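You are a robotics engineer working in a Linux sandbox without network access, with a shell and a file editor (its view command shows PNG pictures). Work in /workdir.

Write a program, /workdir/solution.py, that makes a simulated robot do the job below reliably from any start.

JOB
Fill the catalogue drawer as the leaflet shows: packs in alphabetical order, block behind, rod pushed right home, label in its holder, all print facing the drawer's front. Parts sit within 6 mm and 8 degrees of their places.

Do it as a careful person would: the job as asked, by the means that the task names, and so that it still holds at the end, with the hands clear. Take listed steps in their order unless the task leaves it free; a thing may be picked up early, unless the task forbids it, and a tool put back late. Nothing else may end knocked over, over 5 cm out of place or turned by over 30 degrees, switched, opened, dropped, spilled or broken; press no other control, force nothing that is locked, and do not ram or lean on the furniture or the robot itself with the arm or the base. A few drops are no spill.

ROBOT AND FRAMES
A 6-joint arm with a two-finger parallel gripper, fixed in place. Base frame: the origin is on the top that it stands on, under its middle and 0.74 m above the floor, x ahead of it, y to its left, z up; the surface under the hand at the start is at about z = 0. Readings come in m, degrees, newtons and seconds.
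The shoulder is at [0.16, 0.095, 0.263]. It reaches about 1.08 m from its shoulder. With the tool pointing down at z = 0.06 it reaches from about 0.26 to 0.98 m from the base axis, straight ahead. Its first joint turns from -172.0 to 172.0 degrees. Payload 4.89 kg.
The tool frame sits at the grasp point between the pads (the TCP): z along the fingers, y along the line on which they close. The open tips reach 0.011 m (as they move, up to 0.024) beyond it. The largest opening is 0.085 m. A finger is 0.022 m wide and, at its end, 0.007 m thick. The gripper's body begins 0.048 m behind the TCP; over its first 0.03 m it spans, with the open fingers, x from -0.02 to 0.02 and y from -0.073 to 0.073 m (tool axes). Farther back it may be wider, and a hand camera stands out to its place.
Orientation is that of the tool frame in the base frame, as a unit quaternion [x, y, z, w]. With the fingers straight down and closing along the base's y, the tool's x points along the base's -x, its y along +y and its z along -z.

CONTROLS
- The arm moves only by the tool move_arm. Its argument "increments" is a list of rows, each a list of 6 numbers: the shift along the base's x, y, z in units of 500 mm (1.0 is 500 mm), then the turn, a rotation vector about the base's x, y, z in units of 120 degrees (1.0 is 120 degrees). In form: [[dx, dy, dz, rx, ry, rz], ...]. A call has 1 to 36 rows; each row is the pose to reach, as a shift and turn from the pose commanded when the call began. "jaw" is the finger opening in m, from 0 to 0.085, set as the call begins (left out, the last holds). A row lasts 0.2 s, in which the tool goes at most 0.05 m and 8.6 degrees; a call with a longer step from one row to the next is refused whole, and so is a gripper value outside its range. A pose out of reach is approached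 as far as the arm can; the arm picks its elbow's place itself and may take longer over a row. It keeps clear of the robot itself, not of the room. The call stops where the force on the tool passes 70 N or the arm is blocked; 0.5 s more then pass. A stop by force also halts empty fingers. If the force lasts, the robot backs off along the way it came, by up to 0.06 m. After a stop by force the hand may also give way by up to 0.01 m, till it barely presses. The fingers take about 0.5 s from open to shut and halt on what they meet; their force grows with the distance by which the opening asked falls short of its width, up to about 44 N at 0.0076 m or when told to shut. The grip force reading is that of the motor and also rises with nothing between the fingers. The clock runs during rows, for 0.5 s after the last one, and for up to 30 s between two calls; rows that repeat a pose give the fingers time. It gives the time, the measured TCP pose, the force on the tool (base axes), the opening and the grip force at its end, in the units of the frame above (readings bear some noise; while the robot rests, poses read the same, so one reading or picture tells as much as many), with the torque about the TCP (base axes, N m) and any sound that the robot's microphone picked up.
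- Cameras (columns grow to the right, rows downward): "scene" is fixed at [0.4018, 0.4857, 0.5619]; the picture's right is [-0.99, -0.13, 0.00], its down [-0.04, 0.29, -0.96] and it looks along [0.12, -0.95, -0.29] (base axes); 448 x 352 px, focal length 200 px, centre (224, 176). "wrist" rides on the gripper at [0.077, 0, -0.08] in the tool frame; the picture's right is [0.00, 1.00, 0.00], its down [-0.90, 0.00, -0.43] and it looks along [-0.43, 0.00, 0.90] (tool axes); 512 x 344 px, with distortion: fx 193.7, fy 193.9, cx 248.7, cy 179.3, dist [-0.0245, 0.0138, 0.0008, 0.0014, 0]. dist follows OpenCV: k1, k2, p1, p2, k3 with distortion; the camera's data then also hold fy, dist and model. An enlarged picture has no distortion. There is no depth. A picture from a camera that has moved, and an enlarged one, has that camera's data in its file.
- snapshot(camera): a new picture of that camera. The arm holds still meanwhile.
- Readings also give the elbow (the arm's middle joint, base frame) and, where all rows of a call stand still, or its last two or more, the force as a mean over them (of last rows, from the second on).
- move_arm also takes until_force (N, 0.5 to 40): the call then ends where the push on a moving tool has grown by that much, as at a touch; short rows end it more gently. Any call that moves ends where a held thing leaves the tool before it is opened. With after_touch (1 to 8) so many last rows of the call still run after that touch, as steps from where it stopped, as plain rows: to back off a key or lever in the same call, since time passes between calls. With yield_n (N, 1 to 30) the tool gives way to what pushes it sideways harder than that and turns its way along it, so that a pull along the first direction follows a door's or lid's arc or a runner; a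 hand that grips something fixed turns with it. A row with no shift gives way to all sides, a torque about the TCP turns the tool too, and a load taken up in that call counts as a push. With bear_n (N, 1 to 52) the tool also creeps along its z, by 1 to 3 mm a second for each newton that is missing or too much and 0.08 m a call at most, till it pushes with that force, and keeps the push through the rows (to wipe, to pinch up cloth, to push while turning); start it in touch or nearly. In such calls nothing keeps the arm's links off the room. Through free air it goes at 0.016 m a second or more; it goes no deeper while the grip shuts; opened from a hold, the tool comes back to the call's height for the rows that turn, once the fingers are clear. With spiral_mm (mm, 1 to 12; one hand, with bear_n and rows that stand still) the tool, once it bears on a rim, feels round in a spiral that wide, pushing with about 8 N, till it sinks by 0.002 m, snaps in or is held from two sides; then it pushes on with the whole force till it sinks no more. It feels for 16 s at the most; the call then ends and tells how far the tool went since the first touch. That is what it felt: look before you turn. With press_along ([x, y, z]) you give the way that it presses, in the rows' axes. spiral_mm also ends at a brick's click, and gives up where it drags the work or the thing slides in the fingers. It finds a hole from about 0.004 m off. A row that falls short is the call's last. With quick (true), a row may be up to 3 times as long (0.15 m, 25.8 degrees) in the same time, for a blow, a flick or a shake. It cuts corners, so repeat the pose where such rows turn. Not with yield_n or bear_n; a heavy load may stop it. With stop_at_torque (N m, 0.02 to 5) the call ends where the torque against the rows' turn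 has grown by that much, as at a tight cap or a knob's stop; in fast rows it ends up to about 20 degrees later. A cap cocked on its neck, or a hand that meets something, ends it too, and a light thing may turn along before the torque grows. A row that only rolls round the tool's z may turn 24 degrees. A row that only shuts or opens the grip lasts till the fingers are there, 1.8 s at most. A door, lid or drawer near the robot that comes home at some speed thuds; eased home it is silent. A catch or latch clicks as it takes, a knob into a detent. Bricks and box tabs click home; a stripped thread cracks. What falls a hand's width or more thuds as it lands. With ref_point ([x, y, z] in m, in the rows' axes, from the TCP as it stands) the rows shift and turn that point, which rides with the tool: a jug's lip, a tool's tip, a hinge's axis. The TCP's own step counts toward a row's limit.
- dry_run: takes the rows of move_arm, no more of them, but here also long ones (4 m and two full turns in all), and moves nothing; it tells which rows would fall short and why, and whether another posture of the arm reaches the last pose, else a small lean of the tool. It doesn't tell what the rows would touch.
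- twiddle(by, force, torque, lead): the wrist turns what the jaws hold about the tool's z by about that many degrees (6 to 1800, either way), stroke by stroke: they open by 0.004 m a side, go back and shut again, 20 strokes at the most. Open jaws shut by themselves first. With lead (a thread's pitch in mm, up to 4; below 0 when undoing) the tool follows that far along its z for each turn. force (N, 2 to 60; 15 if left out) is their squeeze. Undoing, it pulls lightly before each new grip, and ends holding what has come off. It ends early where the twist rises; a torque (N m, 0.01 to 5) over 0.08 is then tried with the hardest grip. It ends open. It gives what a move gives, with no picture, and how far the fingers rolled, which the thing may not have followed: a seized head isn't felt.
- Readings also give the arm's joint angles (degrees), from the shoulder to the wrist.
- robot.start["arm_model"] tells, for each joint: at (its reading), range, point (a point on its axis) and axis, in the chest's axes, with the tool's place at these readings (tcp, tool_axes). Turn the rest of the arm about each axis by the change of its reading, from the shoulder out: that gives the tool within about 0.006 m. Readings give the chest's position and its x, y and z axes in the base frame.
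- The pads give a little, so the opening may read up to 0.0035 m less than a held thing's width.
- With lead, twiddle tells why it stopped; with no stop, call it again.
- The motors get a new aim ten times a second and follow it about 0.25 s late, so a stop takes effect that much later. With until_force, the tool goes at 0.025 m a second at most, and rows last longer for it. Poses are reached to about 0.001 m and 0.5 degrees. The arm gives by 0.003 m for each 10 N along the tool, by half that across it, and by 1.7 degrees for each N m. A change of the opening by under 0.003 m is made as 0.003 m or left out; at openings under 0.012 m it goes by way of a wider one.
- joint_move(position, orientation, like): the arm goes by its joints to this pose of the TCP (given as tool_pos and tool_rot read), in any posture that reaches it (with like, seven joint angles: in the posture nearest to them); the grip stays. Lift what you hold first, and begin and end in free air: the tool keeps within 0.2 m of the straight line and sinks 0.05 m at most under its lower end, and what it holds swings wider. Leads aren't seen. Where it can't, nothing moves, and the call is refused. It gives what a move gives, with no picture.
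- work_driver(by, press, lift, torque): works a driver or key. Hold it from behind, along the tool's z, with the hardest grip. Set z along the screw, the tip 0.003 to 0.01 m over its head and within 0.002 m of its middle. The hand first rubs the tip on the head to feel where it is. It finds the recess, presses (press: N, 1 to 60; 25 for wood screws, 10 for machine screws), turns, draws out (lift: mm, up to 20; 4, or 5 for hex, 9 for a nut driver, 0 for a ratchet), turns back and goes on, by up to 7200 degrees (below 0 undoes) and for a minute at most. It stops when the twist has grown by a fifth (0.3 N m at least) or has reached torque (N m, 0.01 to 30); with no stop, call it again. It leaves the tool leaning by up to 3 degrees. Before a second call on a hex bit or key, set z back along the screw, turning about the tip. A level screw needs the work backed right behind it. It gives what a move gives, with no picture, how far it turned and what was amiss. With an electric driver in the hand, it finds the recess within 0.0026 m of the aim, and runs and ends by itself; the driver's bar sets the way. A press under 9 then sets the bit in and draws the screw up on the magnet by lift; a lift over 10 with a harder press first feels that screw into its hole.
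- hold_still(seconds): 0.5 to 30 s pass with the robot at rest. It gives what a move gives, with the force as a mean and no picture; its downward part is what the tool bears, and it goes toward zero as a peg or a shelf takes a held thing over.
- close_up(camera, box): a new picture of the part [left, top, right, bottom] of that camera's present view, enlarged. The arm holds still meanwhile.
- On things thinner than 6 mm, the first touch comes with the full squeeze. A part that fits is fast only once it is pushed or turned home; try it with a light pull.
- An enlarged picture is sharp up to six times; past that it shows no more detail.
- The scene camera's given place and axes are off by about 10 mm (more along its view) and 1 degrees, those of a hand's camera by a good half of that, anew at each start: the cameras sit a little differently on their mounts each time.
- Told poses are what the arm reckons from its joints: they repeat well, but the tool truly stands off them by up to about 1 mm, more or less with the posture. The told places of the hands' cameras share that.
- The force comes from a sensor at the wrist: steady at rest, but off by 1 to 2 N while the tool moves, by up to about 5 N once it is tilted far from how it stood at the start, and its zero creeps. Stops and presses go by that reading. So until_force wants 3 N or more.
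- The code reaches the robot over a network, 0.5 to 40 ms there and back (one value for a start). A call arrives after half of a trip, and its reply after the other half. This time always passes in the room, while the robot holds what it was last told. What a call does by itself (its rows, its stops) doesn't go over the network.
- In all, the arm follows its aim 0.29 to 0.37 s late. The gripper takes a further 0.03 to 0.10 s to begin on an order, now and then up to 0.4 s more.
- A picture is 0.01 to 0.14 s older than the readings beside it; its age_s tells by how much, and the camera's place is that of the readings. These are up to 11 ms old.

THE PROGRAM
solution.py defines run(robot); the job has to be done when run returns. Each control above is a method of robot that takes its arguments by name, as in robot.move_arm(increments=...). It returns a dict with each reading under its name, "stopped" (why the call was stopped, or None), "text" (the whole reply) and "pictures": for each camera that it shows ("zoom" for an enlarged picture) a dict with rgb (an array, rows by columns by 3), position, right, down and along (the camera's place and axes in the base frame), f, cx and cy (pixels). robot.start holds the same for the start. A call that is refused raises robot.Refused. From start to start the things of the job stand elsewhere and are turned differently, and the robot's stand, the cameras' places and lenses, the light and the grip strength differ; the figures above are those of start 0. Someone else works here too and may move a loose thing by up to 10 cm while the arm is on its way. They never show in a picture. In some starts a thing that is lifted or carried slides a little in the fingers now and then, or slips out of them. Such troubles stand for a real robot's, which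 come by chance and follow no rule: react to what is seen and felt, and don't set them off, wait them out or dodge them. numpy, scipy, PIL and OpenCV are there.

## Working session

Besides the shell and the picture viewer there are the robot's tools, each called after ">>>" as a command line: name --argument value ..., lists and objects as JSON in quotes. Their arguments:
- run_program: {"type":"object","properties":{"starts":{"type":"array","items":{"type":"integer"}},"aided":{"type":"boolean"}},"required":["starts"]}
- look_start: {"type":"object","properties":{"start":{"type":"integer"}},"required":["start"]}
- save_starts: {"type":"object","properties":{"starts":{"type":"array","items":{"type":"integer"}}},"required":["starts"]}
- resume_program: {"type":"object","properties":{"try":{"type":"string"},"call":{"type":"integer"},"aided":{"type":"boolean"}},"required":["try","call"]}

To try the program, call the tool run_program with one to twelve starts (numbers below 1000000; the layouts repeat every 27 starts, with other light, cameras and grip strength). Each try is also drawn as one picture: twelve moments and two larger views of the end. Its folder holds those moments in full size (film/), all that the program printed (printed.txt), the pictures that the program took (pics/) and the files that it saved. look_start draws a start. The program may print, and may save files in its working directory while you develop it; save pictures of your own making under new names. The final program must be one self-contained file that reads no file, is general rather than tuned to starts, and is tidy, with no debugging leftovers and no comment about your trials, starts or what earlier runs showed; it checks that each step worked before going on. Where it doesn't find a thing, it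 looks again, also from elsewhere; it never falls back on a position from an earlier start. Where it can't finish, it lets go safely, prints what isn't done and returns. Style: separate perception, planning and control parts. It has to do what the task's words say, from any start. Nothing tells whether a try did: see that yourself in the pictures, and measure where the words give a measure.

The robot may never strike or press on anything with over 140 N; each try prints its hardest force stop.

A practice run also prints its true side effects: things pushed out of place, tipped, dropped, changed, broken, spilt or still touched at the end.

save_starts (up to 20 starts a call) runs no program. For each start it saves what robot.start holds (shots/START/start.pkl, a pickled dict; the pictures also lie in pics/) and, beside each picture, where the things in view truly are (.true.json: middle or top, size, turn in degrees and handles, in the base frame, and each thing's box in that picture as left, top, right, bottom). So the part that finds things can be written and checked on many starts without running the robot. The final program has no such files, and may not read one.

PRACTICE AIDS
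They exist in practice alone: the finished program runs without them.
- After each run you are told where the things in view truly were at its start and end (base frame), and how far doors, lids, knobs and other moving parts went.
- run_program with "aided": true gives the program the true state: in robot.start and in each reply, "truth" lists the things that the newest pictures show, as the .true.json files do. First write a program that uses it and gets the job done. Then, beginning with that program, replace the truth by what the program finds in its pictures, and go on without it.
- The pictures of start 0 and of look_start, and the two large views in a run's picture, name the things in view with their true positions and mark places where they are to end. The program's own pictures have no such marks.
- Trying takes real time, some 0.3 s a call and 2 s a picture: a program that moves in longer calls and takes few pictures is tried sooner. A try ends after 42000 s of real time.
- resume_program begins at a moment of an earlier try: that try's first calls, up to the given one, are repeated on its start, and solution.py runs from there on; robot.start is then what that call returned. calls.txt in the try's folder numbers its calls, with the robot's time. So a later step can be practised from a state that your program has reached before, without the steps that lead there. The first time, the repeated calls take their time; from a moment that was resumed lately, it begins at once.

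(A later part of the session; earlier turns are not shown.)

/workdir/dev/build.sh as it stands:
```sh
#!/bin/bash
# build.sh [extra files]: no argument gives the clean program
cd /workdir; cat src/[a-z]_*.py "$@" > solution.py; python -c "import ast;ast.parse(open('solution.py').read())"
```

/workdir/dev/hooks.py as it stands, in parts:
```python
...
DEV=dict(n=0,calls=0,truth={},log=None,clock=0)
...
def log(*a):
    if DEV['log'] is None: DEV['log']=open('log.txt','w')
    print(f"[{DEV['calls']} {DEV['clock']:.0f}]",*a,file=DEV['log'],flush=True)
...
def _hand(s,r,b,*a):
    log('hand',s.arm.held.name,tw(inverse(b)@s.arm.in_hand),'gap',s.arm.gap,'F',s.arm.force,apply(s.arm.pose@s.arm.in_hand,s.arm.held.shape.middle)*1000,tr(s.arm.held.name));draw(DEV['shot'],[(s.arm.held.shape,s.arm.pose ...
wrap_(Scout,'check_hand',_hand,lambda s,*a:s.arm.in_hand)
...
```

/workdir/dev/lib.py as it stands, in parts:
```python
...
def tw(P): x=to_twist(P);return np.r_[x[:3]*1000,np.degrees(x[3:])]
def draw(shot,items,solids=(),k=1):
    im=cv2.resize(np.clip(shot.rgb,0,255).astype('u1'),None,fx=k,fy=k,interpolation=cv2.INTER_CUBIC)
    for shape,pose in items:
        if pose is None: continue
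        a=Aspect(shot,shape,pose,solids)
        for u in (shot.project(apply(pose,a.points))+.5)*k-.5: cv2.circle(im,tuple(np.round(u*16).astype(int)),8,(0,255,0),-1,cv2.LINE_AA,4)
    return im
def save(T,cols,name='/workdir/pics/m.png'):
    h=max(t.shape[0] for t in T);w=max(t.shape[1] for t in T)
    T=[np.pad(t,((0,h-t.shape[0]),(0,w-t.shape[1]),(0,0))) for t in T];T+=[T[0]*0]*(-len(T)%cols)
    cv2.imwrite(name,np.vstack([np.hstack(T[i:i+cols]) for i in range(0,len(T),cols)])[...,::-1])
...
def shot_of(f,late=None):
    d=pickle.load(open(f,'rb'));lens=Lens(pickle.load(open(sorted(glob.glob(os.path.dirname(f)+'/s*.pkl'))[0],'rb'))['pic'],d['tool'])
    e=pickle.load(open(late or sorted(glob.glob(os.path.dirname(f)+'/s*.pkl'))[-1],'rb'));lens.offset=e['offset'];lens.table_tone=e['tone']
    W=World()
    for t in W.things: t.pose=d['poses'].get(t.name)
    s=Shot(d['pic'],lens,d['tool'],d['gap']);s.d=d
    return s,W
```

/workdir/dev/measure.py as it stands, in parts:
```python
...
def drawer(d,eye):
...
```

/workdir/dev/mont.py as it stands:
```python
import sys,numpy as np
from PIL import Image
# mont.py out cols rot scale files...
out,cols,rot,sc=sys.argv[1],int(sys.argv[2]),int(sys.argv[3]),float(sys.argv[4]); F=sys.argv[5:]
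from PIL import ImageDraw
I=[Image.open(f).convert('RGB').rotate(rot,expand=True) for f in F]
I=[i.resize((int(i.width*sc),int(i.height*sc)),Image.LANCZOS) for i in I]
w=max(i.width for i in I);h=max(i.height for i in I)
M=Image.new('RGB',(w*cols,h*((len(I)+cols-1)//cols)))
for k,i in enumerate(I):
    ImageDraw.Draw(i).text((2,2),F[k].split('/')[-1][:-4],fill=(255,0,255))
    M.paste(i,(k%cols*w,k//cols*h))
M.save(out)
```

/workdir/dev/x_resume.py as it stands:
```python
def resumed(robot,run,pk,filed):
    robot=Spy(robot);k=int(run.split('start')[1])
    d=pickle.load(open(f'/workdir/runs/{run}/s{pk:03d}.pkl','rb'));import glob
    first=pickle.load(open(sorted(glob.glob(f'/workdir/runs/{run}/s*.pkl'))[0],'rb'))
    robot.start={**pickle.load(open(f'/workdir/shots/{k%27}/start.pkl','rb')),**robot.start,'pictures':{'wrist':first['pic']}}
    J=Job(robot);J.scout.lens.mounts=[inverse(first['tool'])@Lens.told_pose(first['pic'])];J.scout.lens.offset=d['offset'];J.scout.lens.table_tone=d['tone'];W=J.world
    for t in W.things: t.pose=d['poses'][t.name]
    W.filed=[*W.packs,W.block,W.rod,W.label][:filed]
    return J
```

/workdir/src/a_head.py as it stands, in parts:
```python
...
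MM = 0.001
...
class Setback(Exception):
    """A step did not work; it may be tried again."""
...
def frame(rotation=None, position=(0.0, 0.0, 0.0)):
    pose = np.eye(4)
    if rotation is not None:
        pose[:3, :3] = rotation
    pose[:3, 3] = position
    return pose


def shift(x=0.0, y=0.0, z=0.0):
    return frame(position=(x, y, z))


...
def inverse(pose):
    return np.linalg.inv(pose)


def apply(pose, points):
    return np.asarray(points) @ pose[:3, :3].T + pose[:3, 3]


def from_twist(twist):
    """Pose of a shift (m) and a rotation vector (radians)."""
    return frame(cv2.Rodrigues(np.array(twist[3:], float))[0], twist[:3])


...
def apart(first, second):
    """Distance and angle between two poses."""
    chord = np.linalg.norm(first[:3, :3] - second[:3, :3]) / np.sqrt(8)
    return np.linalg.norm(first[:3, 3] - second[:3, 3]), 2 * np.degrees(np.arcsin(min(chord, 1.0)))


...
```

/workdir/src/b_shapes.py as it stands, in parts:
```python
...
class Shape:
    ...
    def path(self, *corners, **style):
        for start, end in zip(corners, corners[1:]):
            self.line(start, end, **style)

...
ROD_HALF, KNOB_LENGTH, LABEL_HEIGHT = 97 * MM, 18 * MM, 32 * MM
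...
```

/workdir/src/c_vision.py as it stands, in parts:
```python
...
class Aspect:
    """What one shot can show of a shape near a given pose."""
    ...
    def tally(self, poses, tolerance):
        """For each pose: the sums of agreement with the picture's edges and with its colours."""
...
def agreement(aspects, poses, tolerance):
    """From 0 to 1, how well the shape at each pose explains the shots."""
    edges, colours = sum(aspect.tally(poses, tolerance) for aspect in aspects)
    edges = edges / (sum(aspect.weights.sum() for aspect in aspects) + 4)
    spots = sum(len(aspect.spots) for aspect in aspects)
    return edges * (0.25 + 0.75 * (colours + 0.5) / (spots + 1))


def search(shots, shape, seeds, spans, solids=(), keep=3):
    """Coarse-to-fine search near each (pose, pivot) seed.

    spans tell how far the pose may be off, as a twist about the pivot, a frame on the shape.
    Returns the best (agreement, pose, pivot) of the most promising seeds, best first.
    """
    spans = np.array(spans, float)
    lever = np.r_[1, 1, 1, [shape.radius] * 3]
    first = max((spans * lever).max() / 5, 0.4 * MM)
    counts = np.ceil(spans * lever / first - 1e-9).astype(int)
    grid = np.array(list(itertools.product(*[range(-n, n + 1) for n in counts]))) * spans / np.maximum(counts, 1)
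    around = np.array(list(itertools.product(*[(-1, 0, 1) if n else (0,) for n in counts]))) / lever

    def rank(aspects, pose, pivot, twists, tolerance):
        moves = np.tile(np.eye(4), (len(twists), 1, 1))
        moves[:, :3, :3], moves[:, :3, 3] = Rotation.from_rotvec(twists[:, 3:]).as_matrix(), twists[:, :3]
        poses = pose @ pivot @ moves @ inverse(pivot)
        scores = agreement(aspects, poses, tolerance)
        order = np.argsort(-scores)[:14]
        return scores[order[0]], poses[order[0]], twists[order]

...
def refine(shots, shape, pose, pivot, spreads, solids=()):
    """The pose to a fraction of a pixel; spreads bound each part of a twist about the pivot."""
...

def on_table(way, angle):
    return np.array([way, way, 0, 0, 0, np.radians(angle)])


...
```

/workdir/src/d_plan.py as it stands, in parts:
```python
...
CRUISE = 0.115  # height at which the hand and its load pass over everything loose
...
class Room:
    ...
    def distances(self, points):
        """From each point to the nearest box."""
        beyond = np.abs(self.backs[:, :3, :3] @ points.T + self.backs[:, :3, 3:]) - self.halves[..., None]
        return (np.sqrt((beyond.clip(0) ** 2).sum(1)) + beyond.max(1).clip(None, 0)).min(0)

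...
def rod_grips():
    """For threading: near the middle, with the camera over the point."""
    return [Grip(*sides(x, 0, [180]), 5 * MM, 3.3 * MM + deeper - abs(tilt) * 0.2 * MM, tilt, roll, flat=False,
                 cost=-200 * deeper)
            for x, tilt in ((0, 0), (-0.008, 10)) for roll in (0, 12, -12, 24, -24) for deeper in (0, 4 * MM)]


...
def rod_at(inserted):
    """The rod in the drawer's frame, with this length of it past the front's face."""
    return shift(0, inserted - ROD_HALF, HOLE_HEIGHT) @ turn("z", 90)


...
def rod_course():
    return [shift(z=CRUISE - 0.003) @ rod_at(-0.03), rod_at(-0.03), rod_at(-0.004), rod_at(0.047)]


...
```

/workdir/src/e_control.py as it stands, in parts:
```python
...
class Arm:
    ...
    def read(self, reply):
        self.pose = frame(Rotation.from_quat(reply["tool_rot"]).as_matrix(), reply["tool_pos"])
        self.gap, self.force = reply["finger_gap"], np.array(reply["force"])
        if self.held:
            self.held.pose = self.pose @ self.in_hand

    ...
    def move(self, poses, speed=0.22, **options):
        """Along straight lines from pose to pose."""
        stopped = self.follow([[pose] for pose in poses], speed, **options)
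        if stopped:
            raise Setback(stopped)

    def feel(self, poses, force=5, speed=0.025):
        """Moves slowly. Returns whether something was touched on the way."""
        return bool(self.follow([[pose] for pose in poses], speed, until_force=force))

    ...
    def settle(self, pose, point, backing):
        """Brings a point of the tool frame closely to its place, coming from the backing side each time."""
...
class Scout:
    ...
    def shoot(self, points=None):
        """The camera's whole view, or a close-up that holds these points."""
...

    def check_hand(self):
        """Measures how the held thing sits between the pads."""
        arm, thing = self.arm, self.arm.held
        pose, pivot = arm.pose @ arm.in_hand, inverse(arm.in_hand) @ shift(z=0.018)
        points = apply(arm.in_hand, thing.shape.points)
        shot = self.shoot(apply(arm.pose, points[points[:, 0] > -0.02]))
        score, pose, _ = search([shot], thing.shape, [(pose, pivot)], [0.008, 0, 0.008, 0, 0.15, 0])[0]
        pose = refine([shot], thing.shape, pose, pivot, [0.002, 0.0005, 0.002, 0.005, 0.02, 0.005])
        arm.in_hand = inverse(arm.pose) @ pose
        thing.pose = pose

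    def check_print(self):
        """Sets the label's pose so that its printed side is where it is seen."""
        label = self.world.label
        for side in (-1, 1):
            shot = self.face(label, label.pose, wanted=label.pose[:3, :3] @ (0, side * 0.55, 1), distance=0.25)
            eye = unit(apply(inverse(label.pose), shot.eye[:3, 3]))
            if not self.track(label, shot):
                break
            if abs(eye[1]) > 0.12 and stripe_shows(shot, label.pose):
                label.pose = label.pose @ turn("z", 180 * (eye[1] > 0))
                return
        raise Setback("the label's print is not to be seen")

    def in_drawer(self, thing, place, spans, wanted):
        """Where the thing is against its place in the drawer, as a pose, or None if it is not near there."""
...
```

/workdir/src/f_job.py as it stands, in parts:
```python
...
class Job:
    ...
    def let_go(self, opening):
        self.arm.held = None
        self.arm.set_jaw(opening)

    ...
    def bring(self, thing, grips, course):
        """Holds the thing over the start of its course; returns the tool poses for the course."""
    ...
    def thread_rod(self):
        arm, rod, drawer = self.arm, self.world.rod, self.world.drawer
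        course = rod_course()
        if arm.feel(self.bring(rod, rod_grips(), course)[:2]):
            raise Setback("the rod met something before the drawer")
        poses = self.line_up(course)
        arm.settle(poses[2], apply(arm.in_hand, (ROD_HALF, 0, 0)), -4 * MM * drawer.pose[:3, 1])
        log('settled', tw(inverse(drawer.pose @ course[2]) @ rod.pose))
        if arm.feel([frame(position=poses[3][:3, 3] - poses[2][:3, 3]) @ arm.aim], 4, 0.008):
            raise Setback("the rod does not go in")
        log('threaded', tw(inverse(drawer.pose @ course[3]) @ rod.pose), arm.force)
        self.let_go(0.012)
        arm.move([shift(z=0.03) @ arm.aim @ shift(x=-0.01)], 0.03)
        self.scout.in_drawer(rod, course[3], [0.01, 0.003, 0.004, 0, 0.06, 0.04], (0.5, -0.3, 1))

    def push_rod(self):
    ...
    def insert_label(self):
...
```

View /workdir/start0/pics/000_scene.png

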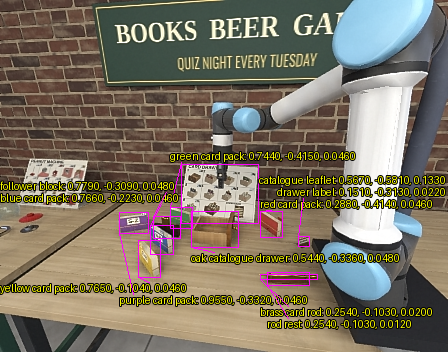

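```bash
cd /workdir && ls runs/014_start21 | head -120 | tr '\n' ' '; echo; tail -30 runs/014_start21/log.txt; tail -22 runs/014_start2/log.txt; cat dev/t_v.py; ls pics
```

```text
calls.txt film film.png log.txt pics printed.txt s002.pkl s004.pkl s006.pkl s008.pkl s010.pkl s012.pkl s014.pkl s015.pkl s017.pkl s019.pkl s021.pkl s023.pkl s026.pkl s028.pkl s030.pkl s032.pkl s034.pkl s036.pkl s038.pkl s044.pkl s045.pkl s052.pkl s053.pkl s056.pkl s062.pkl s063.pkl s070.pkl s071.pkl s074.pkl s080.pkl s081.pkl s088.pkl s089.pkl s091.pkl s097.pkl s098.pkl s105.pkl s106.pkl s109.pkl s112.pkl s119.pkl s120.pkl s127.pkl s128.pkl s131.pkl s137.pkl s138.pkl s144.pkl s145.pkl s148.pkl s154.pkl s155.pkl solution.py v017_drawer.jpg v028_rod_rest.jpg v030_rod_no.jpg v032_rod.jpg v034_label_stand.jpg v036_label.jpg v038_red_pack.jpg v044_hand.jpg v045_drawer.jpg v052_drawer.jpg v053_in.jpg v056_yellow_pack.jpg v062_hand.jpg v063_drawer.jpg v070_drawer.jpg v071_in.jpg v074_green_pack.jpg v080_hand.jpg v081_drawer.jpg v088_drawer.jpg v089_in.jpg v091_blue_pack.jpg v097_hand.jpg v098_drawer.jpg v105_drawer.jpg v106_in.jpg v109_purple_pack.jpg v112_purple_pack.jpg v119_hand.jpg v120_drawer.jpg v127_drawer.jpg v128_in.jpg v131_block.jpg v137_hand.jpg v138_drawer.jpg v144_drawer.jpg v145_in.jpg v148_rod.jpg v154_hand.jpg v155_drawer_no.jpg 
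[88 189] accept drawer [0.6] [ 558.69 -243.57   48.3 ] -31.9 T[ 559. -244.   48.] y-32.0 t0
[89 189] in_drawer green pack 0.82 [-1.81  0.42  2.08 -0.    0.   -0.04] T[ 560. -241.   52.] y-32.0 t0 T[ 559. -244.   48.] y-32.0 t0
[91 193] accept blue pack [0.71 0.58] [ 737.6  -130.98   45.96] -58.2 T[ 737. -131.   46.] y-58.0 t0
[94 200] gripped blue pack 0.0237 [-0.3 -0.2  0.5]
[97 206] hand blue pack [ 0.65 -0.33 -1.33 -0.27  0.02 -0.15] gap 0.0237 F [-0.3  0.5 -1.4] [ 583.03 -205.8   167.19] T[ 583. -205.  168.] y-32.0 t12
[98 206] accept drawer [0.63] [ 558.55 -243.78   48.35] -31.9 T[ 559. -244.   48.] y-32.0 t0
[99 214] placed [-0.4  0.2 -1.8] (np.float64(0.00041121735302127765), np.float64(0.47787046187220317))
[105 224] accept drawer [0.55] [ 558.72 -243.77   48.34] -31.9 T[ 559. -244.   48.] y-32.0 t0
[106 224] in_drawer blue pack 0.77 [ 0.63 -0.38  0.92 -0.    0.   -0.05] T[ 573. -220.   52.] y-32.0 t0 T[ 559. -244.   48.] y-32.0 t0
[109 233] accept purple pack [0.69 0.62] [ 928.6  -386.15   46.01] 154.3 T[ 929. -386.   46.] y154.0 t0
[112 240] accept purple pack [0.66 0.54] [ 928.91 -386.12   45.99] 154.3 T[ 929. -386.   46.] y154.0 t0
[115 248] gripped purple pack 0.0237 [ 0.3 -1.5 -1.4]
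[119 258] hand purple pack [-0.2   0.01 -1.1  -0.2  -0.36 -0.17] gap 0.0237 F [ 0.3  1.1 -0.3] [ 595.43 -183.96  167.5 ] T[ 596. -184.  169.] y-32.0 t12
[120 258] accept drawer [0.62] [ 558.93 -244.15   48.1 ] -31.9 T[ 559. -244.   48.] y-32.0 t0
[121 266] placed [ 0.1  1.1 -0.2] (np.float64(0.000523416147309688), np.float64(0.20491517689455566))
[127 278] accept drawer [0.57] [ 558.23 -243.64   48.25] -32.0 T[ 559. -244.   48.] y-32.0 t0
[128 278] in_drawer purple pack 0.75 [ 2.17 -0.75  1.85  0.    0.    0.08] T[ 586. -200.   52.] y-32.0 t0 T[ 559. -244.   48.] y-32.0 t0
[131 286] accept block [0.69] [ 801.45 -296.73   47.84] 177.5 T[ 801. -297.   48.] y178.0 t0
[134 293] gripped block 0.0179 [0.4 0.3 0.1]
[137 302] hand block [ 0.94 -0.3   0.11 -0.24 -0.81  0.01] gap 0.0179 F [ 0.5 -0.1 -1.5] [ 601.83 -173.    169.5 ] T[ 602. -173.  170.] y-32.0 t0
[138 302] accept drawer [0.64] [ 558.2  -243.86   48.32] -31.8 T[ 559. -244.   48.] y-32.0 t0
[139 310] placed [ 0.1 -0.1 -1.1] (np.float64(0.00010151991699168343), np.float64(0.26598591712295827))
[144 317] accept drawer [0.55] [ 558.39 -243.61   48.34] -31.9 T[ 559. -244.   48.] y-32.0 t0
[145 317] in_drawer block 0.57 [ 0.92  1.86  3.85  0.    0.   -0.08] T[ 599. -177.   54.] y-32.0 t0 T[ 559. -244.   48.] y-32.0 t0
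[148 324] accept rod [0.53] [ 233.57 -268.54    5.28] -25.9 T[ 236. -271.    5.] y-115.0 t2
[151 334] gripped rod 0.0048 [ 0.  -0.1  0.1]
[154 341] hand rod [ -5.14   0.3  -11.08  -0.03   5.48  -0.69] gap 0.0048 F [-0.3 -0.4 -0.4] [ 447.3  -421.15  118.21] T[ 452. -415.  129.] y-32.0 t0
[155 341] REJECT drawer [0.26] [ 559.19 -244.11   48.34] -31.9 T[ 559. -244.   48.] y-32.0 t0
[155 341] SETBACK the drawer has been moved
[155 341] END real 237 cpu 25
[57 118] in_drawer red pack 0.76 [ 2.35  0.58  1.75  0.   -0.   -0.38] T[ 585. -280.   52.] y123.0 t0 T[ 547. -306.   48.] y124.0 t0
[60 125] accept yellow pack [0.67 0.57] [ 897.4  -101.09   45.95] -121.0 T[ 898. -101.   46.] y-121.0 t0
[63 133] gripped yellow pack 0.0237 [0.7 0.9 0.8]
[66 141] hand yellow pack [-0.28 -0.46 -0.32 -0.4  -0.18  0.01] gap 0.0237 F [ 0.8  1.  -1. ] [ 549.6  -304.66  169.62] T[ 549. -304.  170.] y124.0 t12
[67 141] accept drawer [0.58] [ 545.88 -306.41   48.91] 123.8 T[ 547. -306.   48.] y124.0 t0
[68 149] placed [-0.2  1.  -1.1] (np.float64(0.0007758227002320206), np.float64(0.37632276264539943))
[74 159] accept drawer [0.61] [ 546.08 -306.83   48.99] 123.7 T[ 547. -306.   48.] y124.0 t0
[75 159] in_drawer yellow pack 0.79 [ 2.21  0.85  2.02  0.   -0.   -0.48] T[ 564. -294.   52.] y123.0 t0 T[ 547. -306.   48.] y124.0 t0
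[77 162] accept green pack [0.68 0.57] [ 832.77 -442.82   45.98] 9.7 T[ 833. -442.   46.] y10.0 t0
[80 170] gripped green pack 0.0237 [0.2 1.1 0.4]
[83 177] hand green pack [ 0.35  0.06 -0.82 -0.05 -0.02  0.07] gap 0.0237 F [ 0.7  0.6 -1.2] [ 528.49 -318.19  168.53] T[ 528. -318.  169.] y124.0 t12
[84 177] accept drawer [0.57] [ 545.84 -306.41   48.88] 123.7 T[ 547. -306.   48.] y124.0 t0
[85 185] placed [ 0.6  0.4 -1.1] (np.float64(0.0003195001483322019), np.float64(0.23715405408914803))
[91 196] accept drawer [0.56] [ 545.93 -306.9    48.91] 123.7 T[ 547. -306.   48.] y124.0 t0
[92 196] in_drawer green pack 0.84 [ 2.23  0.54  2.64  0.   -0.   -0.61] T[ 543. -307.   52.] y123.0 t0 T[ 547. -306.   48.] y124.0 t0
[94 200] accept blue pack [0.6  0.48] [ 781.55 -228.54   45.98] 163.3 T[ 782. -228.   46.] y163.0 t0
[97 208] gripped blue pack 0.0237 [0.2 0.5 0.2]
[100 214] hand blue pack [-9.98  0.27 -1.46 -0.03  6.95 -0.45] gap 0.0237 F [ 0.6  0.8 -2. ] [ 510.45 -335.29  167.2 ] T[ 508. -331.  169.] y124.0 t12
[101 214] accept drawer [0.56] [ 545.73 -306.39   48.7 ] 123.7 T[ 547. -306.   48.] y124.0 t0
[102 219] STOP stopped in row 21: the force on the tool changed by as much as was asked; the commanded pose now lies on the row's line, as far along as the tool got [0.8, 1.3, -1.6] [0.5026, -0.3363, 0.1387] 0.0237
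[102 219] SETBACK the blue pack met something on its way in
[102 219] END real 159 cpu 22
exec(open('/workdir/dev/lib.py').read())
lens,S,TR=load(RUNS[8]);W=World()
calibrate_on_fingers([s for s in S if s.tag=='fingers'][0]);sw=[s for s in S if s.tag in('sweep','start')]
for th in W.things[:-1]: th.pose=true_pose(th,TR)
C=np.array([(200,180,140),(100,100,100),(255,0,0),(255,255,0),(0,200,0),(0,0,255),(160,0,200),(200,255,255),(255,255,255),(60,0,30),(255,160,0),(200,80,0),(255,150,200),(90,60,0)],'u1')
T=[]
for s in sw[1:4]:
    T+=[draw(s,[(t.shape,t.pose) for t in W.things[:-1]]),C[s.beliefs.argmax(0)],np.repeat(np.uint8(s.distances.min(0)==0)[...,None]*255,3,2)]
save(T,3)
layouts0.png
layouts1.png
m.png
m2.png
sc.png
wr.png
```

```bash
cd /workdir && python dev/mont.py pics/m.png 2 0 0.7 runs/014_start21/v154_hand.jpg runs/014_start2/v100_hand.jpg runs/014_start21/v137_hand.jpg runs/014_start21/v155_drawer_no.jpg
```

```text
(no output)
```

View /workdir/pics/m.png

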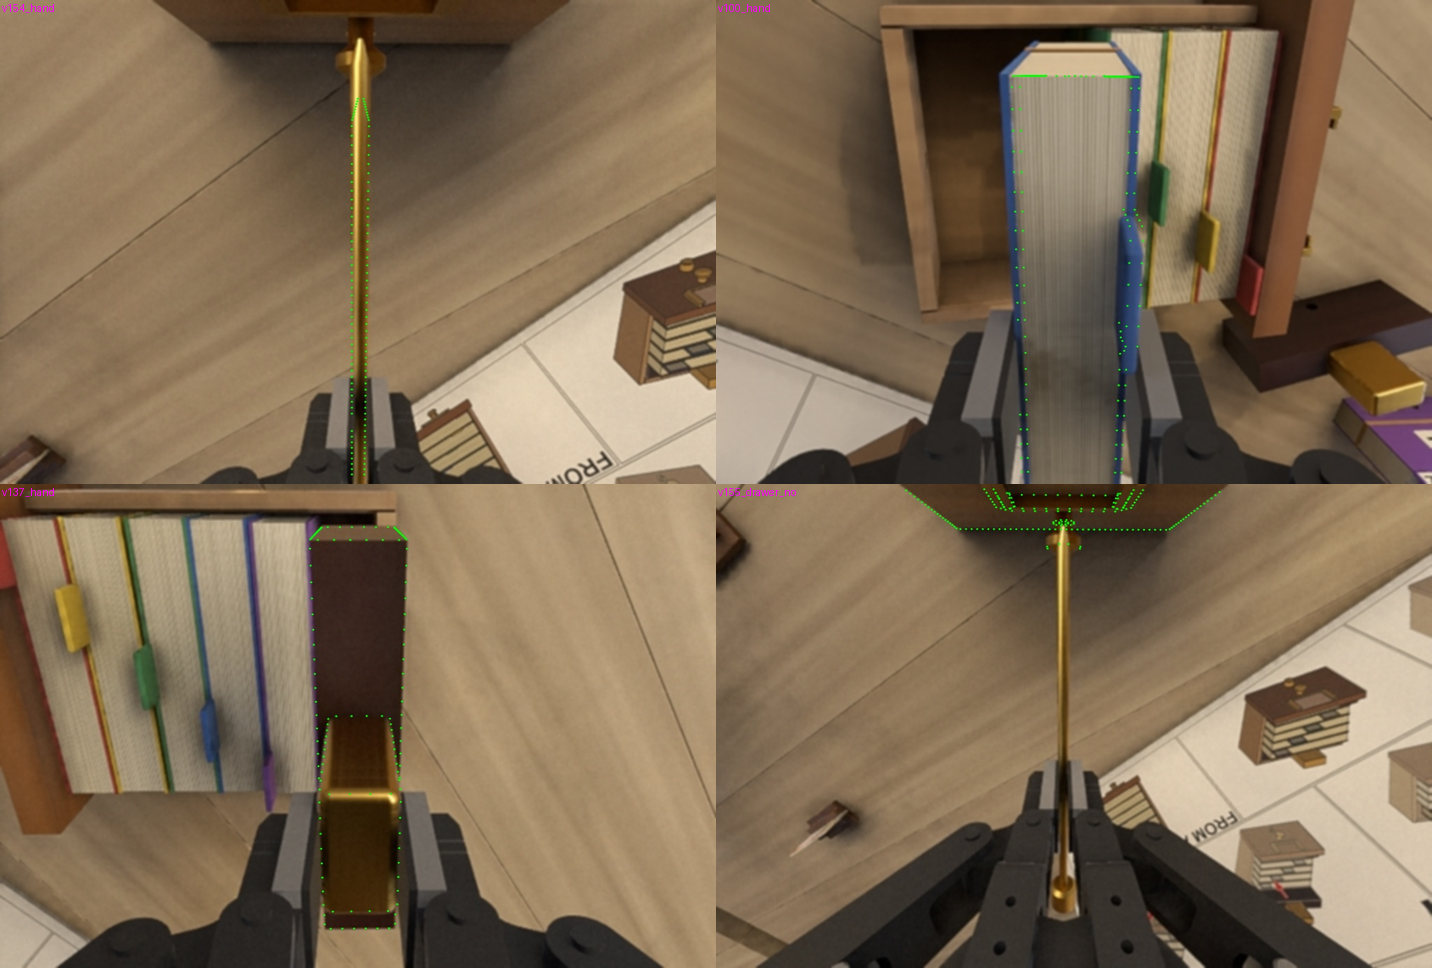

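```bash
cd /workdir && python - <<'E'
import re
s=open('src/c_vision.py').read()
s=s.replace('''def search(shots, shape, seeds, spans, solids=(), keep=3):''','''def search(shots, shape, seeds, spans, solids=(), keep=3, steps=5):''')
s=s.replace('''first = max((spans * lever).max() / 5, 0.4 * MM)''','''first = max((spans * lever).max() / steps, 0.4 * MM)''')
s=s.replace('''order = np.argsort(-scores)[:14]''','''order = np.argsort(-scores)[:3 * steps]''')
s=s.replace('''def on_table(way, angle):''','''def fit_in_hand(shot, shape, in_hand):
    """How the shape sits in the tool frame: as thought, unless a slide between the pads explains the shot better."""
    seed = (shot.tool @ in_hand, inverse(in_hand) @ shift(z=0.018))
    still = search([shot], shape, [seed], [0.003, 0, 0.0012, 0, 0.015, 0])[0]
    slid = search([shot], shape, [seed], [0.012, 0, 0.009, 0, 0.25, 0], steps=14)[0]
    score, pose, pivot = slid if slid[0] > still[0] + 0.05 else still
    pose = refine([shot], shape, pose, pivot, [0.002, 0.0005, 0.001, 0.005, 0.01, 0.005])
    return score, inverse(shot.tool) @ pose


def on_table(way, angle):''')
open('src/c_vision.py','w').write(s)
E
cat > dev/t_hand.py <<'E'
exec(open('/workdir/dev/lib.py').read())
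import sys
g=np.random.default_rng(0)
for f in sorted(sum([glob.glob(a) for a in sys.argv[1:]],[])):
    n=os.path.basename(f)[1:4];s,W=shot_of(os.path.dirname(f)+f'/s{n}.pkl');th=[t for t in W.things if t.name==s.d['held']][0]
    H=s.d['in_hand'];t0=time.time();sc,H1=fit_in_hand(s,th.shape,H);dt=time.time()-t0
    out=[]
    for k in range(6):
        p=shift(z=.018)@from_twist(g.uniform(-1,1,6)*[.008,0,.006,0,.17,0])@shift(z=-.018)
        s2,H2=fit_in_hand(s,th.shape,p@H1);d=apart(H1,H2);out.append(f'{d[0]*1000:.1f}/{d[1]:.1f}({s2:.2f})')
    print(f[-25:-9],th.name[:6],round(sc,2),tw(inverse(H)@H1)[[0,2,4]],f'{dt:.1f}s',*out)
E
python dev/t_hand.py 'runs/014*/v*hand.jpg' runs/014_start21/v155_drawer_no.jpg
```

```text
/014_start2/v048 red pa 0.59 [-0.83 -0.69 -0.07] 0.2s 0.0/0.0(0.72) 0.0/0.0(0.72) 0.0/0.0(0.72) 0.0/0.0(0.72) 0.0/0.0(0.72) 0.0/0.0(0.72)
/014_start2/v066 yellow 0.58 [-0.34 -0.32 -0.15] 0.2s 0.3/0.2(0.60) 0.3/0.2(0.59) 0.3/0.2(0.60) 0.3/0.2(0.60) 0.3/0.2(0.60) 0.3/0.2(0.60)
/014_start2/v083 green  0.57 [ 0.36 -0.82 -0.03] 0.2s 0.0/0.0(0.67) 0.0/0.0(0.67) 0.0/0.0(0.67) 0.0/0.0(0.67) 0.0/0.0(0.67) 0.0/0.0(0.67)
/014_start2/v100 blue p 0.42 [ 1.1   6.09 -0.27] 0.2s 0.6/0.4(0.49) 0.6/0.4(0.49) 0.5/0.3(0.49) 0.3/0.2(0.42) 0.2/0.1(0.49) 0.4/0.3(0.48)
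014_start21/v044 red pa 0.67 [ 1.1  -0.72 -0.08] 0.2s 0.0/0.0(0.71) 0.0/0.0(0.71) 0.0/0.0(0.70) 0.1/0.0(0.71) 0.0/0.0(0.71) 0.0/0.0(0.70)
014_start21/v062 yellow 0.47 [ 0.62 -1.22 -0.06] 0.2s 0.1/0.0(0.68) 0.1/0.0(0.68) 0.1/0.0(0.67) 0.1/0.0(0.68) 0.1/0.0(0.67) 0.1/0.0(0.68)
014_start21/v080 green  0.7 [ 0.53 -1.6  -0.08] 0.2s 0.1/0.1(0.77) 0.1/0.1(0.77) 0.1/0.1(0.77) 0.1/0.1(0.76) 0.1/0.1(0.76) 0.1/0.1(0.77)
014_start21/v097 blue p 0.67 [ 0.64 -1.3   0.02] 0.2s 0.1/0.1(0.70) 0.2/0.1(0.71) 0.2/0.1(0.67) 0.1/0.1(0.71) 0.2/0.1(0.72) 0.1/0.1(0.69)
014_start21/v119 purple 0.56 [-0.19 -1.07 -0.36] 0.2s 0.0/0.0(0.66) 0.0/0.0(0.66) 0.0/0.0(0.66) 0.0/0.0(0.66) 0.0/0.0(0.66) 0.0/0.0(0.66)
014_start21/v137 block 0.68 [ 0.42  0.83 -0.25] 0.2s 0.9/0.6(0.61) 0.9/0.6(0.60) 0.9/0.6(0.61) 4.8/5.1(0.59) 1.6/0.5(0.56) 0.9/0.6(0.61)
014_start21/v154 rod 0.5 [-13.24  -9.11   5.59] 0.1s 3.0/7.7(0.62) 4.5/1.6(0.63) 4.9/8.8(0.63) 3.5/2.9(0.64) 10.7/2.7(0.67) 10.2/2.4(0.66)
tart21/v155_draw rod 0.58 [ 0.01 -1.65 -0.47] 0.1s 13.6/20.9(0.58) 20.1/0.2(0.64) 19.7/1.7(0.62) 5.9/3.8(0.52) 3.4/2.1(0.46) 13.0/15.6(0.56)
```

```bash
cd /workdir && cat > /tmp/a.py <<'E'
exec(open('/workdir/dev/lib.py').read())
T=[]
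for f in ('runs/014_start2/s100.pkl','runs/014_start21/s154.pkl'):
    s,W=shot_of(f);th=[t for t in W.things if t.name==s.d['held']][0];H=s.d['in_hand']
    sc,H1=fit_in_hand(s,th.shape,H)
    for h in (H,H1):
        a=Aspect(s,th.shape,s.tool@h,());print(agreement([a],(s.tool@h)[None],0),a.tally((s.tool@h)[None],0).ravel(),a.weights.sum(),len(a.spots))
        T.append(draw(s,[(th.shape,s.tool@h)],k=2)[:,330:700])
    T.append(cv2.resize(np.repeat(np.uint8(s.distances.min(0)==0)[...,None]*255,3,2),None,fx=2,fy=2)[:,330:700])
save(T,3)
E
python /tmp/a.py
```

```text
[0.25] [33.73 16.71] 109.66936893407191 21
[0.46] [55.63 15.94] 100.77386542554504 19
[0.32] [41.55 11.72] 107.46024509411305 14
[0.61] [66.16 13.84] 101.34335214924421 14
```

View /workdir/pics/m.png

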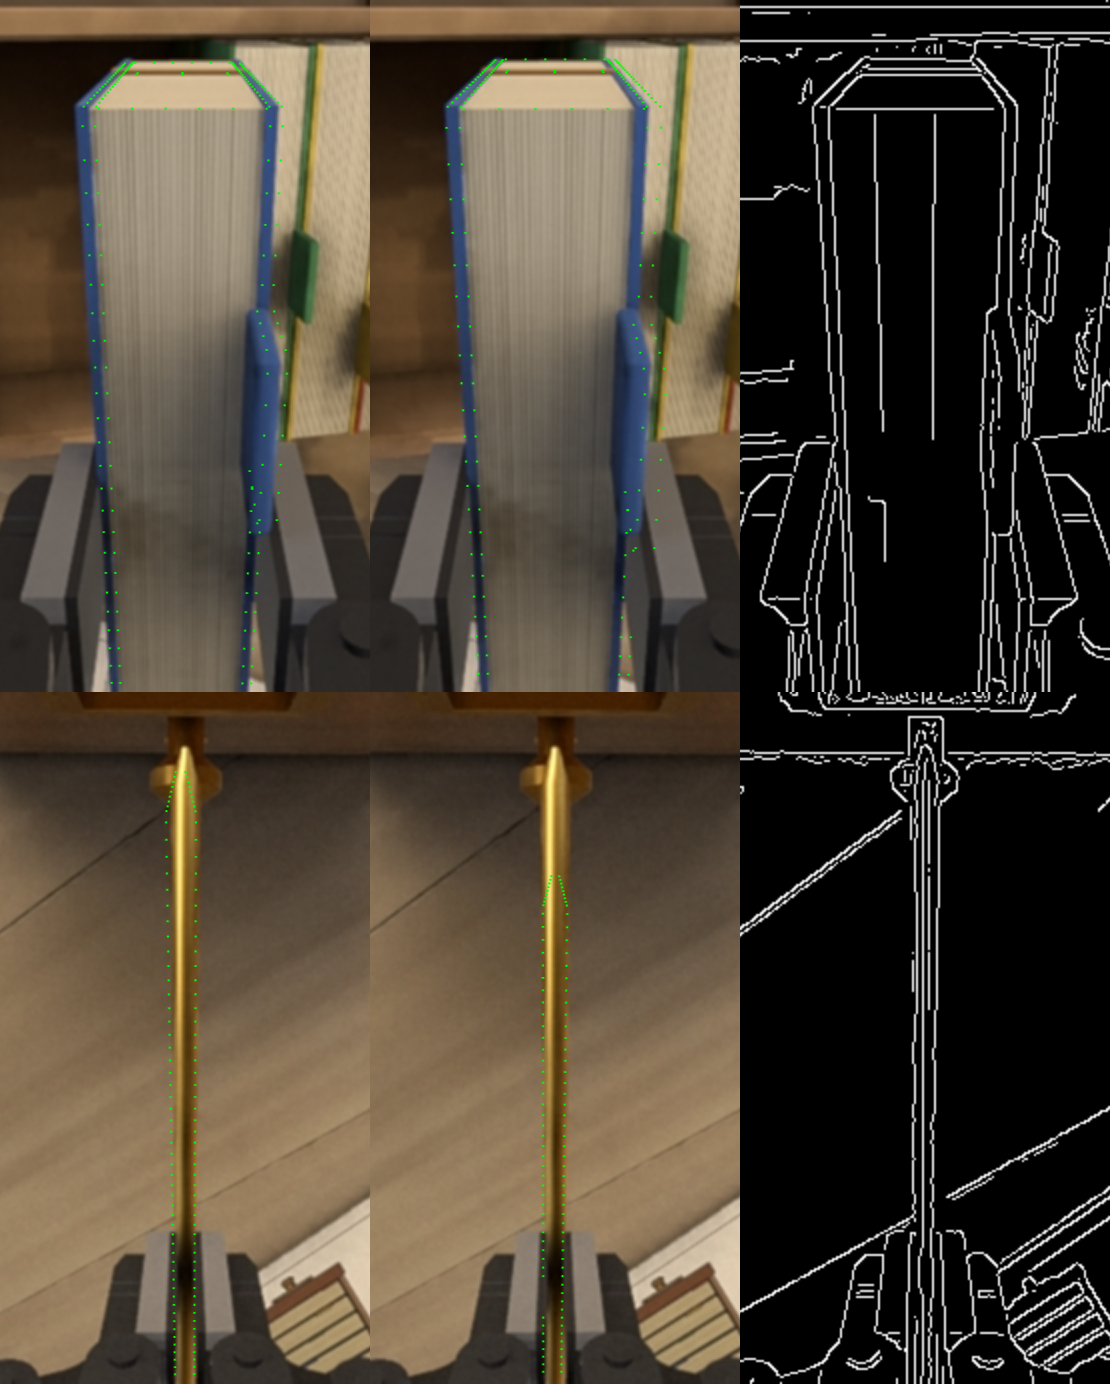

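```bash
cd /workdir && python - <<'E'
s=open('src/c_vision.py').read()
a=s.index('def fit_in_hand');b=s.index('def on_table')
s=s[:a]+'''def fit_in_hand(shots, shape, in_hand):
    """How the shape sits in the tool frame: as thought, unless a slide between the pads explains the shots better."""
    tool, pivot, fits = shots[0].tool, inverse(in_hand) @ shift(z=0.018), []
    for spans, steps, bonus in (([0.003, 0.001, 0.0012, 0, 0.015, 0.008], 4, 0.04),
                                ([0.012, 0.001, 0.009, 0, 0.25, 0.008], 12, 0)):
        pose = search(shots, shape, [(tool @ in_hand, pivot)], spans, steps=steps)[0][1]
        pose = refine(shots, shape, pose, pivot, [0.002, 0.0005, 0.001, 0.005, 0.01, 0.005])
        fits.append((agreement([Aspect(shot, shape, pose, ()) for shot in shots], pose[None], 0)[0] + bonus, pose))
    score, pose = max(fits, key=lambda fit: fit[0])
    return score, inverse(tool) @ pose


'''+s[b:]
open('src/c_vision.py','w').write(s)
E
sed -i 's/fit_in_hand(s,/fit_in_hand([s],/g' dev/t_hand.py; python dev/t_hand.py 'runs/014*/v*hand.jpg'
```

```text
/014_start2/v048 red pa 0.76 [-0.82 -0.69 -0.08] 0.7s 0.0/0.0(0.72) 0.0/0.0(0.72) 0.0/0.0(0.72) 0.0/0.0(0.71) 0.0/0.0(0.72) 0.1/0.0(0.76)
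/014_start2/v066 yellow 0.62 [-0.24 -0.32 -0.2 ] 0.7s 0.3/0.2(0.58) 0.3/0.2(0.58) 0.3/0.2(0.58) 0.3/0.2(0.58) 0.3/0.2(0.58) 0.3/0.9(0.60)
/014_start2/v083 green  0.68 [ 0.39 -0.86 -0.05] 0.6s 0.1/0.0(0.66) 0.1/0.0(0.62) 0.0/0.0(0.64) 0.0/0.0(0.64) 0.0/0.0(0.64) 0.3/0.5(0.66)
/014_start2/v100 blue p 0.63 [ 0.38 -0.17 -0.32] 0.7s 0.2/0.1(0.59) 0.2/0.1(0.59) 0.2/0.1(0.59) 0.2/0.1(0.59) 0.2/0.1(0.59) 0.2/0.1(0.59)
014_start21/v044 red pa 0.72 [ 1.11 -0.75 -0.08] 0.6s 0.1/0.0(0.69) 0.1/0.0(0.69) 0.1/0.0(0.69) 0.1/0.0(0.69) 0.1/0.0(0.69) 0.1/0.0(0.69)
014_start21/v062 yellow 0.7 [ 0.62 -1.33 -0.05] 0.6s 0.0/0.0(0.66) 0.0/0.0(0.66) 0.0/0.0(0.66) 0.0/0.0(0.66) 0.0/0.0(0.66) 0.0/0.0(0.66)
014_start21/v080 green  0.76 [ 0.53 -1.6  -0.08] 0.9s 0.1/0.1(0.73) 0.1/0.1(0.73) 0.1/0.1(0.77) 0.1/0.1(0.72) 0.1/0.1(0.72) 0.1/0.1(0.73)
014_start21/v097 blue p 0.72 [ 0.64 -1.3   0.01] 0.7s 0.2/0.1(0.68) 0.2/0.1(0.68) 0.2/0.1(0.73) 0.2/0.1(0.68) 0.2/0.1(0.68) 0.1/0.1(0.68)
014_start21/v119 purple 0.69 [-0.2  -1.11 -0.36] 0.6s 0.0/0.0(0.69) 0.0/0.0(0.65) 0.0/0.0(0.65) 0.0/0.0(0.65) 0.0/0.0(0.65) 0.0/0.0(0.65)
014_start21/v137 block 0.7 [ 0.42  0.83 -0.25] 0.6s 0.1/0.1(0.64) 0.2/0.2(0.64) 0.2/0.2(0.64) 0.1/0.1(0.64) 1.7/0.3(0.66) 0.2/0.2(0.65)
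014_start21/v154 rod 0.68 [-14.44  -7.87  13.4 ] 0.4s 3.1/9.2(0.74) 6.9/1.4(0.69) 3.5/7.2(0.68) 8.9/5.4(0.65) 9.5/7.8(0.69) 9.4/7.4(0.68)
```

```bash
cd /workdir && python - <<'E'
s=open('src/e_control.py').read()
a=s.index('    def check_hand');b=s.index('    def check_print')
s=s[:a]+'''    def check_hand(self):
        """Measures how the held thing sits between the pads; a long thing is looked at by its ends."""
        arm, thing = self.arm, self.arm.held
        points = apply(arm.in_hand, thing.shape.points)
        parts = [points[:, 0] > -0.02]
        if thing is self.world.rod:
            parts = [side * thing.shape.points[:, 0] > 0.075 for side in (1, -1)]
        shots = [self.shoot(apply(arm.pose, points[part])) for part in parts]
        score, arm.in_hand = fit_in_hand(shots, thing.shape, arm.in_hand)
        thing.pose = arm.pose @ arm.in_hand
        return score, shots

'''+s[b:]
open('src/e_control.py','w').write(s)
s=open('dev/hooks.py').read()
s=s.replace("log('hand',s.arm.held.name,","log('hand',s.arm.held.name,round(r[0],2),").replace("draw(DEV['shot'],[(s.arm.held.shape,s.arm.pose@s.arm.in_hand)],'hand')","[draw(x,[(s.arm.held.shape,s.arm.pose@s.arm.in_hand)],'hand'+'2'*i) for i,x in enumerate(r[1])]")
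open('dev/hooks.py','w').write(s)
s=open('src/d_plan.py').read()
s=s.replace("return [shift(z=CRUISE - 0.003) @ rod_at(-0.03), rod_at(-0.03), rod_at(-0.004), rod_at(0.047)]",
"""return [shift(z=up) @ rod_at(inserted) for inserted, up in
            ((0.1, CRUISE + 0.02), (-0.045, CRUISE), (-0.045, 0), (-0.005, 0), (0.047, 0))]""")
open('src/d_plan.py','w').write(s)
s=open('src/f_job.py').read()
a=s.index("        if arm.feel(self.bring(rod");b=s.index("        self.let_go(0.012)\n        arm.move([shift(z=0.03)")
s=s[:a]+'''        poses = self.bring(rod, rod_grips(), course)
        arm.in_hand = inverse(arm.grip.hold); poses = [drawer.pose @ step @ inverse(arm.in_hand) for step in course]
        arm.move(poses[:2])
        if arm.feel(poses[2:3]):
            raise Setback("the rod met something before the drawer")
        self.scout.check_hand()
        arm.in_hand = inverse(arm.grip.hold); poses = [drawer.pose @ step @ inverse(arm.in_hand) for step in course]
        arm.settle(poses[3], apply(arm.in_hand, (ROD_HALF, 0, 0)), -4 * MM * drawer.pose[:3, 1])
        log('settled', tw(inverse(drawer.pose @ course[3]) @ rod.pose))
        if arm.feel([frame(position=poses[4][:3, 3] - poses[3][:3, 3]) @ arm.aim], 4, 0.008):
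            raise Setback("the rod does not go in")
        log('threaded', tw(inverse(drawer.pose @ course[4]) @ rod.pose), arm.force)
'''+s[b:]
s=s.replace("self.scout.in_drawer(rod, course[3],","self.scout.in_drawer(rod, course[4],")
open('src/f_job.py','w').write(s)
E
cat > /tmp/x.py <<'E'
def run(robot):
    J=resumed(robot,'014_start21',148,6);J.thread_rod();J.push_rod();J.insert_label()
E
dev/build.sh dev/hooks.py dev/x_resume.py /tmp/x.py
```

```text
(no output)
```

>>> resume_program --try "014_start21" --call 143 --aided true

```text
start 21: the program crashed; ended at 381 s after 27 calls; force stops 0; side effects: none; picture: runs/016_start21/film.png
truly, at the start (base frame, m): oak catalogue drawer middle [0.559, -0.244, 0.048], turned -32.0 degrees; red card pack middle [0.232, -0.483, 0.046], turned -168.0 degrees; yellow card pack middle [0.863, -0.209, 0.046], turned -154.0 degrees; green card pack middle [0.789, -0.383, 0.046], turned 176.0 degrees; blue card pack middle [0.737, -0.131, 0.046], turned -58.0 degrees; purple card pack middle [0.929, -0.386, 0.046], turned 154.0 degrees; follower block middle [0.801, -0.297, 0.048], turned 178.0 degrees; brass card rod middle [0.236, -0.271, 0.005], turned -115.0 degrees; drawer label middle [0.157, -0.4, 0.022], turned -177.0 degrees
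truly, at the end (base frame, m): oak catalogue drawer middle [0.559, -0.244, 0.048], turned -32.0 degrees; red card pack middle [0.536, -0.282, 0.052], turned -32.0 degrees; yellow card pack middle [0.547, -0.261, 0.052], turned -32.0 degrees; green card pack middle [0.56, -0.24, 0.052], turned -32.0 degrees; blue card pack middle [0.573, -0.22, 0.052], turned -32.0 degrees; purple card pack middle [0.587, -0.2, 0.052], turned -32.0 degrees; follower block middle [0.599, -0.177, 0.054], turned -32.0 degrees; brass card rod middle [0.49, -0.354, 0.013], turned -32.0 degrees; catalogue leaflet middle [0.586, -0.585, 0.133], turned -172.0 degrees; rod rest middle [0.25, -0.18, 0.012], turned 180.0 degrees; slotted label stand middle [0.157, -0.4, 0.007], turned -177.0 degrees
Traceback (most recent call last):
  File "solution.py", line 1699, in run
    J=resumed(robot,'014_start21',148,6);J.thread_rod();J.push_rod();J.insert_label()
                                         ~~~~~~~~~~~~^^
  File "solution.py", line 1586, in thread_rod
    self.scout.in_drawer(rod, course[4], [0.01, 0.003, 0.004, 0, 0.06, 0.04], (0.5, -0.3, 1))
    ~~~~~~~~~~~~~~~~~~~~^^^^^^^^^^^^^^^^^^^^^^^^^^^^^^^^^^^^^^^^^^^^^^^^^^^^^^^^^^^^^^^^^^^^^
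  File "solution.py", line 1445, in in_drawer
    raise Setback("the drawer has been moved")
<run_path>.Setback: the drawer has been moved
```

```bash
cd /workdir && cat runs/016_start21/log.txt; python dev/mont.py pics/m.png 3 0 0.45 runs/016_start21/v*.jpg
```

```text
[3 324] accept rod [0.49] [ 236.71 -270.31    5.29] -25.6 T[ 236. -271.    5.] y-115.0 t2
[6 334] gripped rod 0.0048 [0.  0.  0.3]
[10 341] hand rod 0.64 [-0.44 -0.17 -4.49  0.    2.21 -0.2 ] gap 0.0048 F [-0.1  0.  -0.6] [ 518.77 -307.16  148.11] T[ 518. -308.  152.] y-32.0 t0
[11 341] accept drawer [0.65] [ 559.02 -244.     48.31] -32.0 T[ 559. -244.   48.] y-32.0 t0
[15 350] hand rod 0.55 [ -0.01   0.32 -10.55   0.    -1.57  -0.13] gap 0.0048 F [ 0.2 -0.1 -0.7] [ 442.87 -430.74    6.94] T[ 442. -432.   17.] y-32.0 t0
[19 361] settled [-0.35  0.1   0.26  0.08  0.18 -0.03]
[21 370] threaded [-1.13  0.16  0.64  0.14  0.28  0.13] [-2.6 -2.  -0.1]
[27 381] REJECT drawer [0.37] [ 558.96 -244.51   48.31] -32.0 T[ 559. -244.   48.] y-32.0 t0
[27 381] SETBACK the drawer has been moved
```

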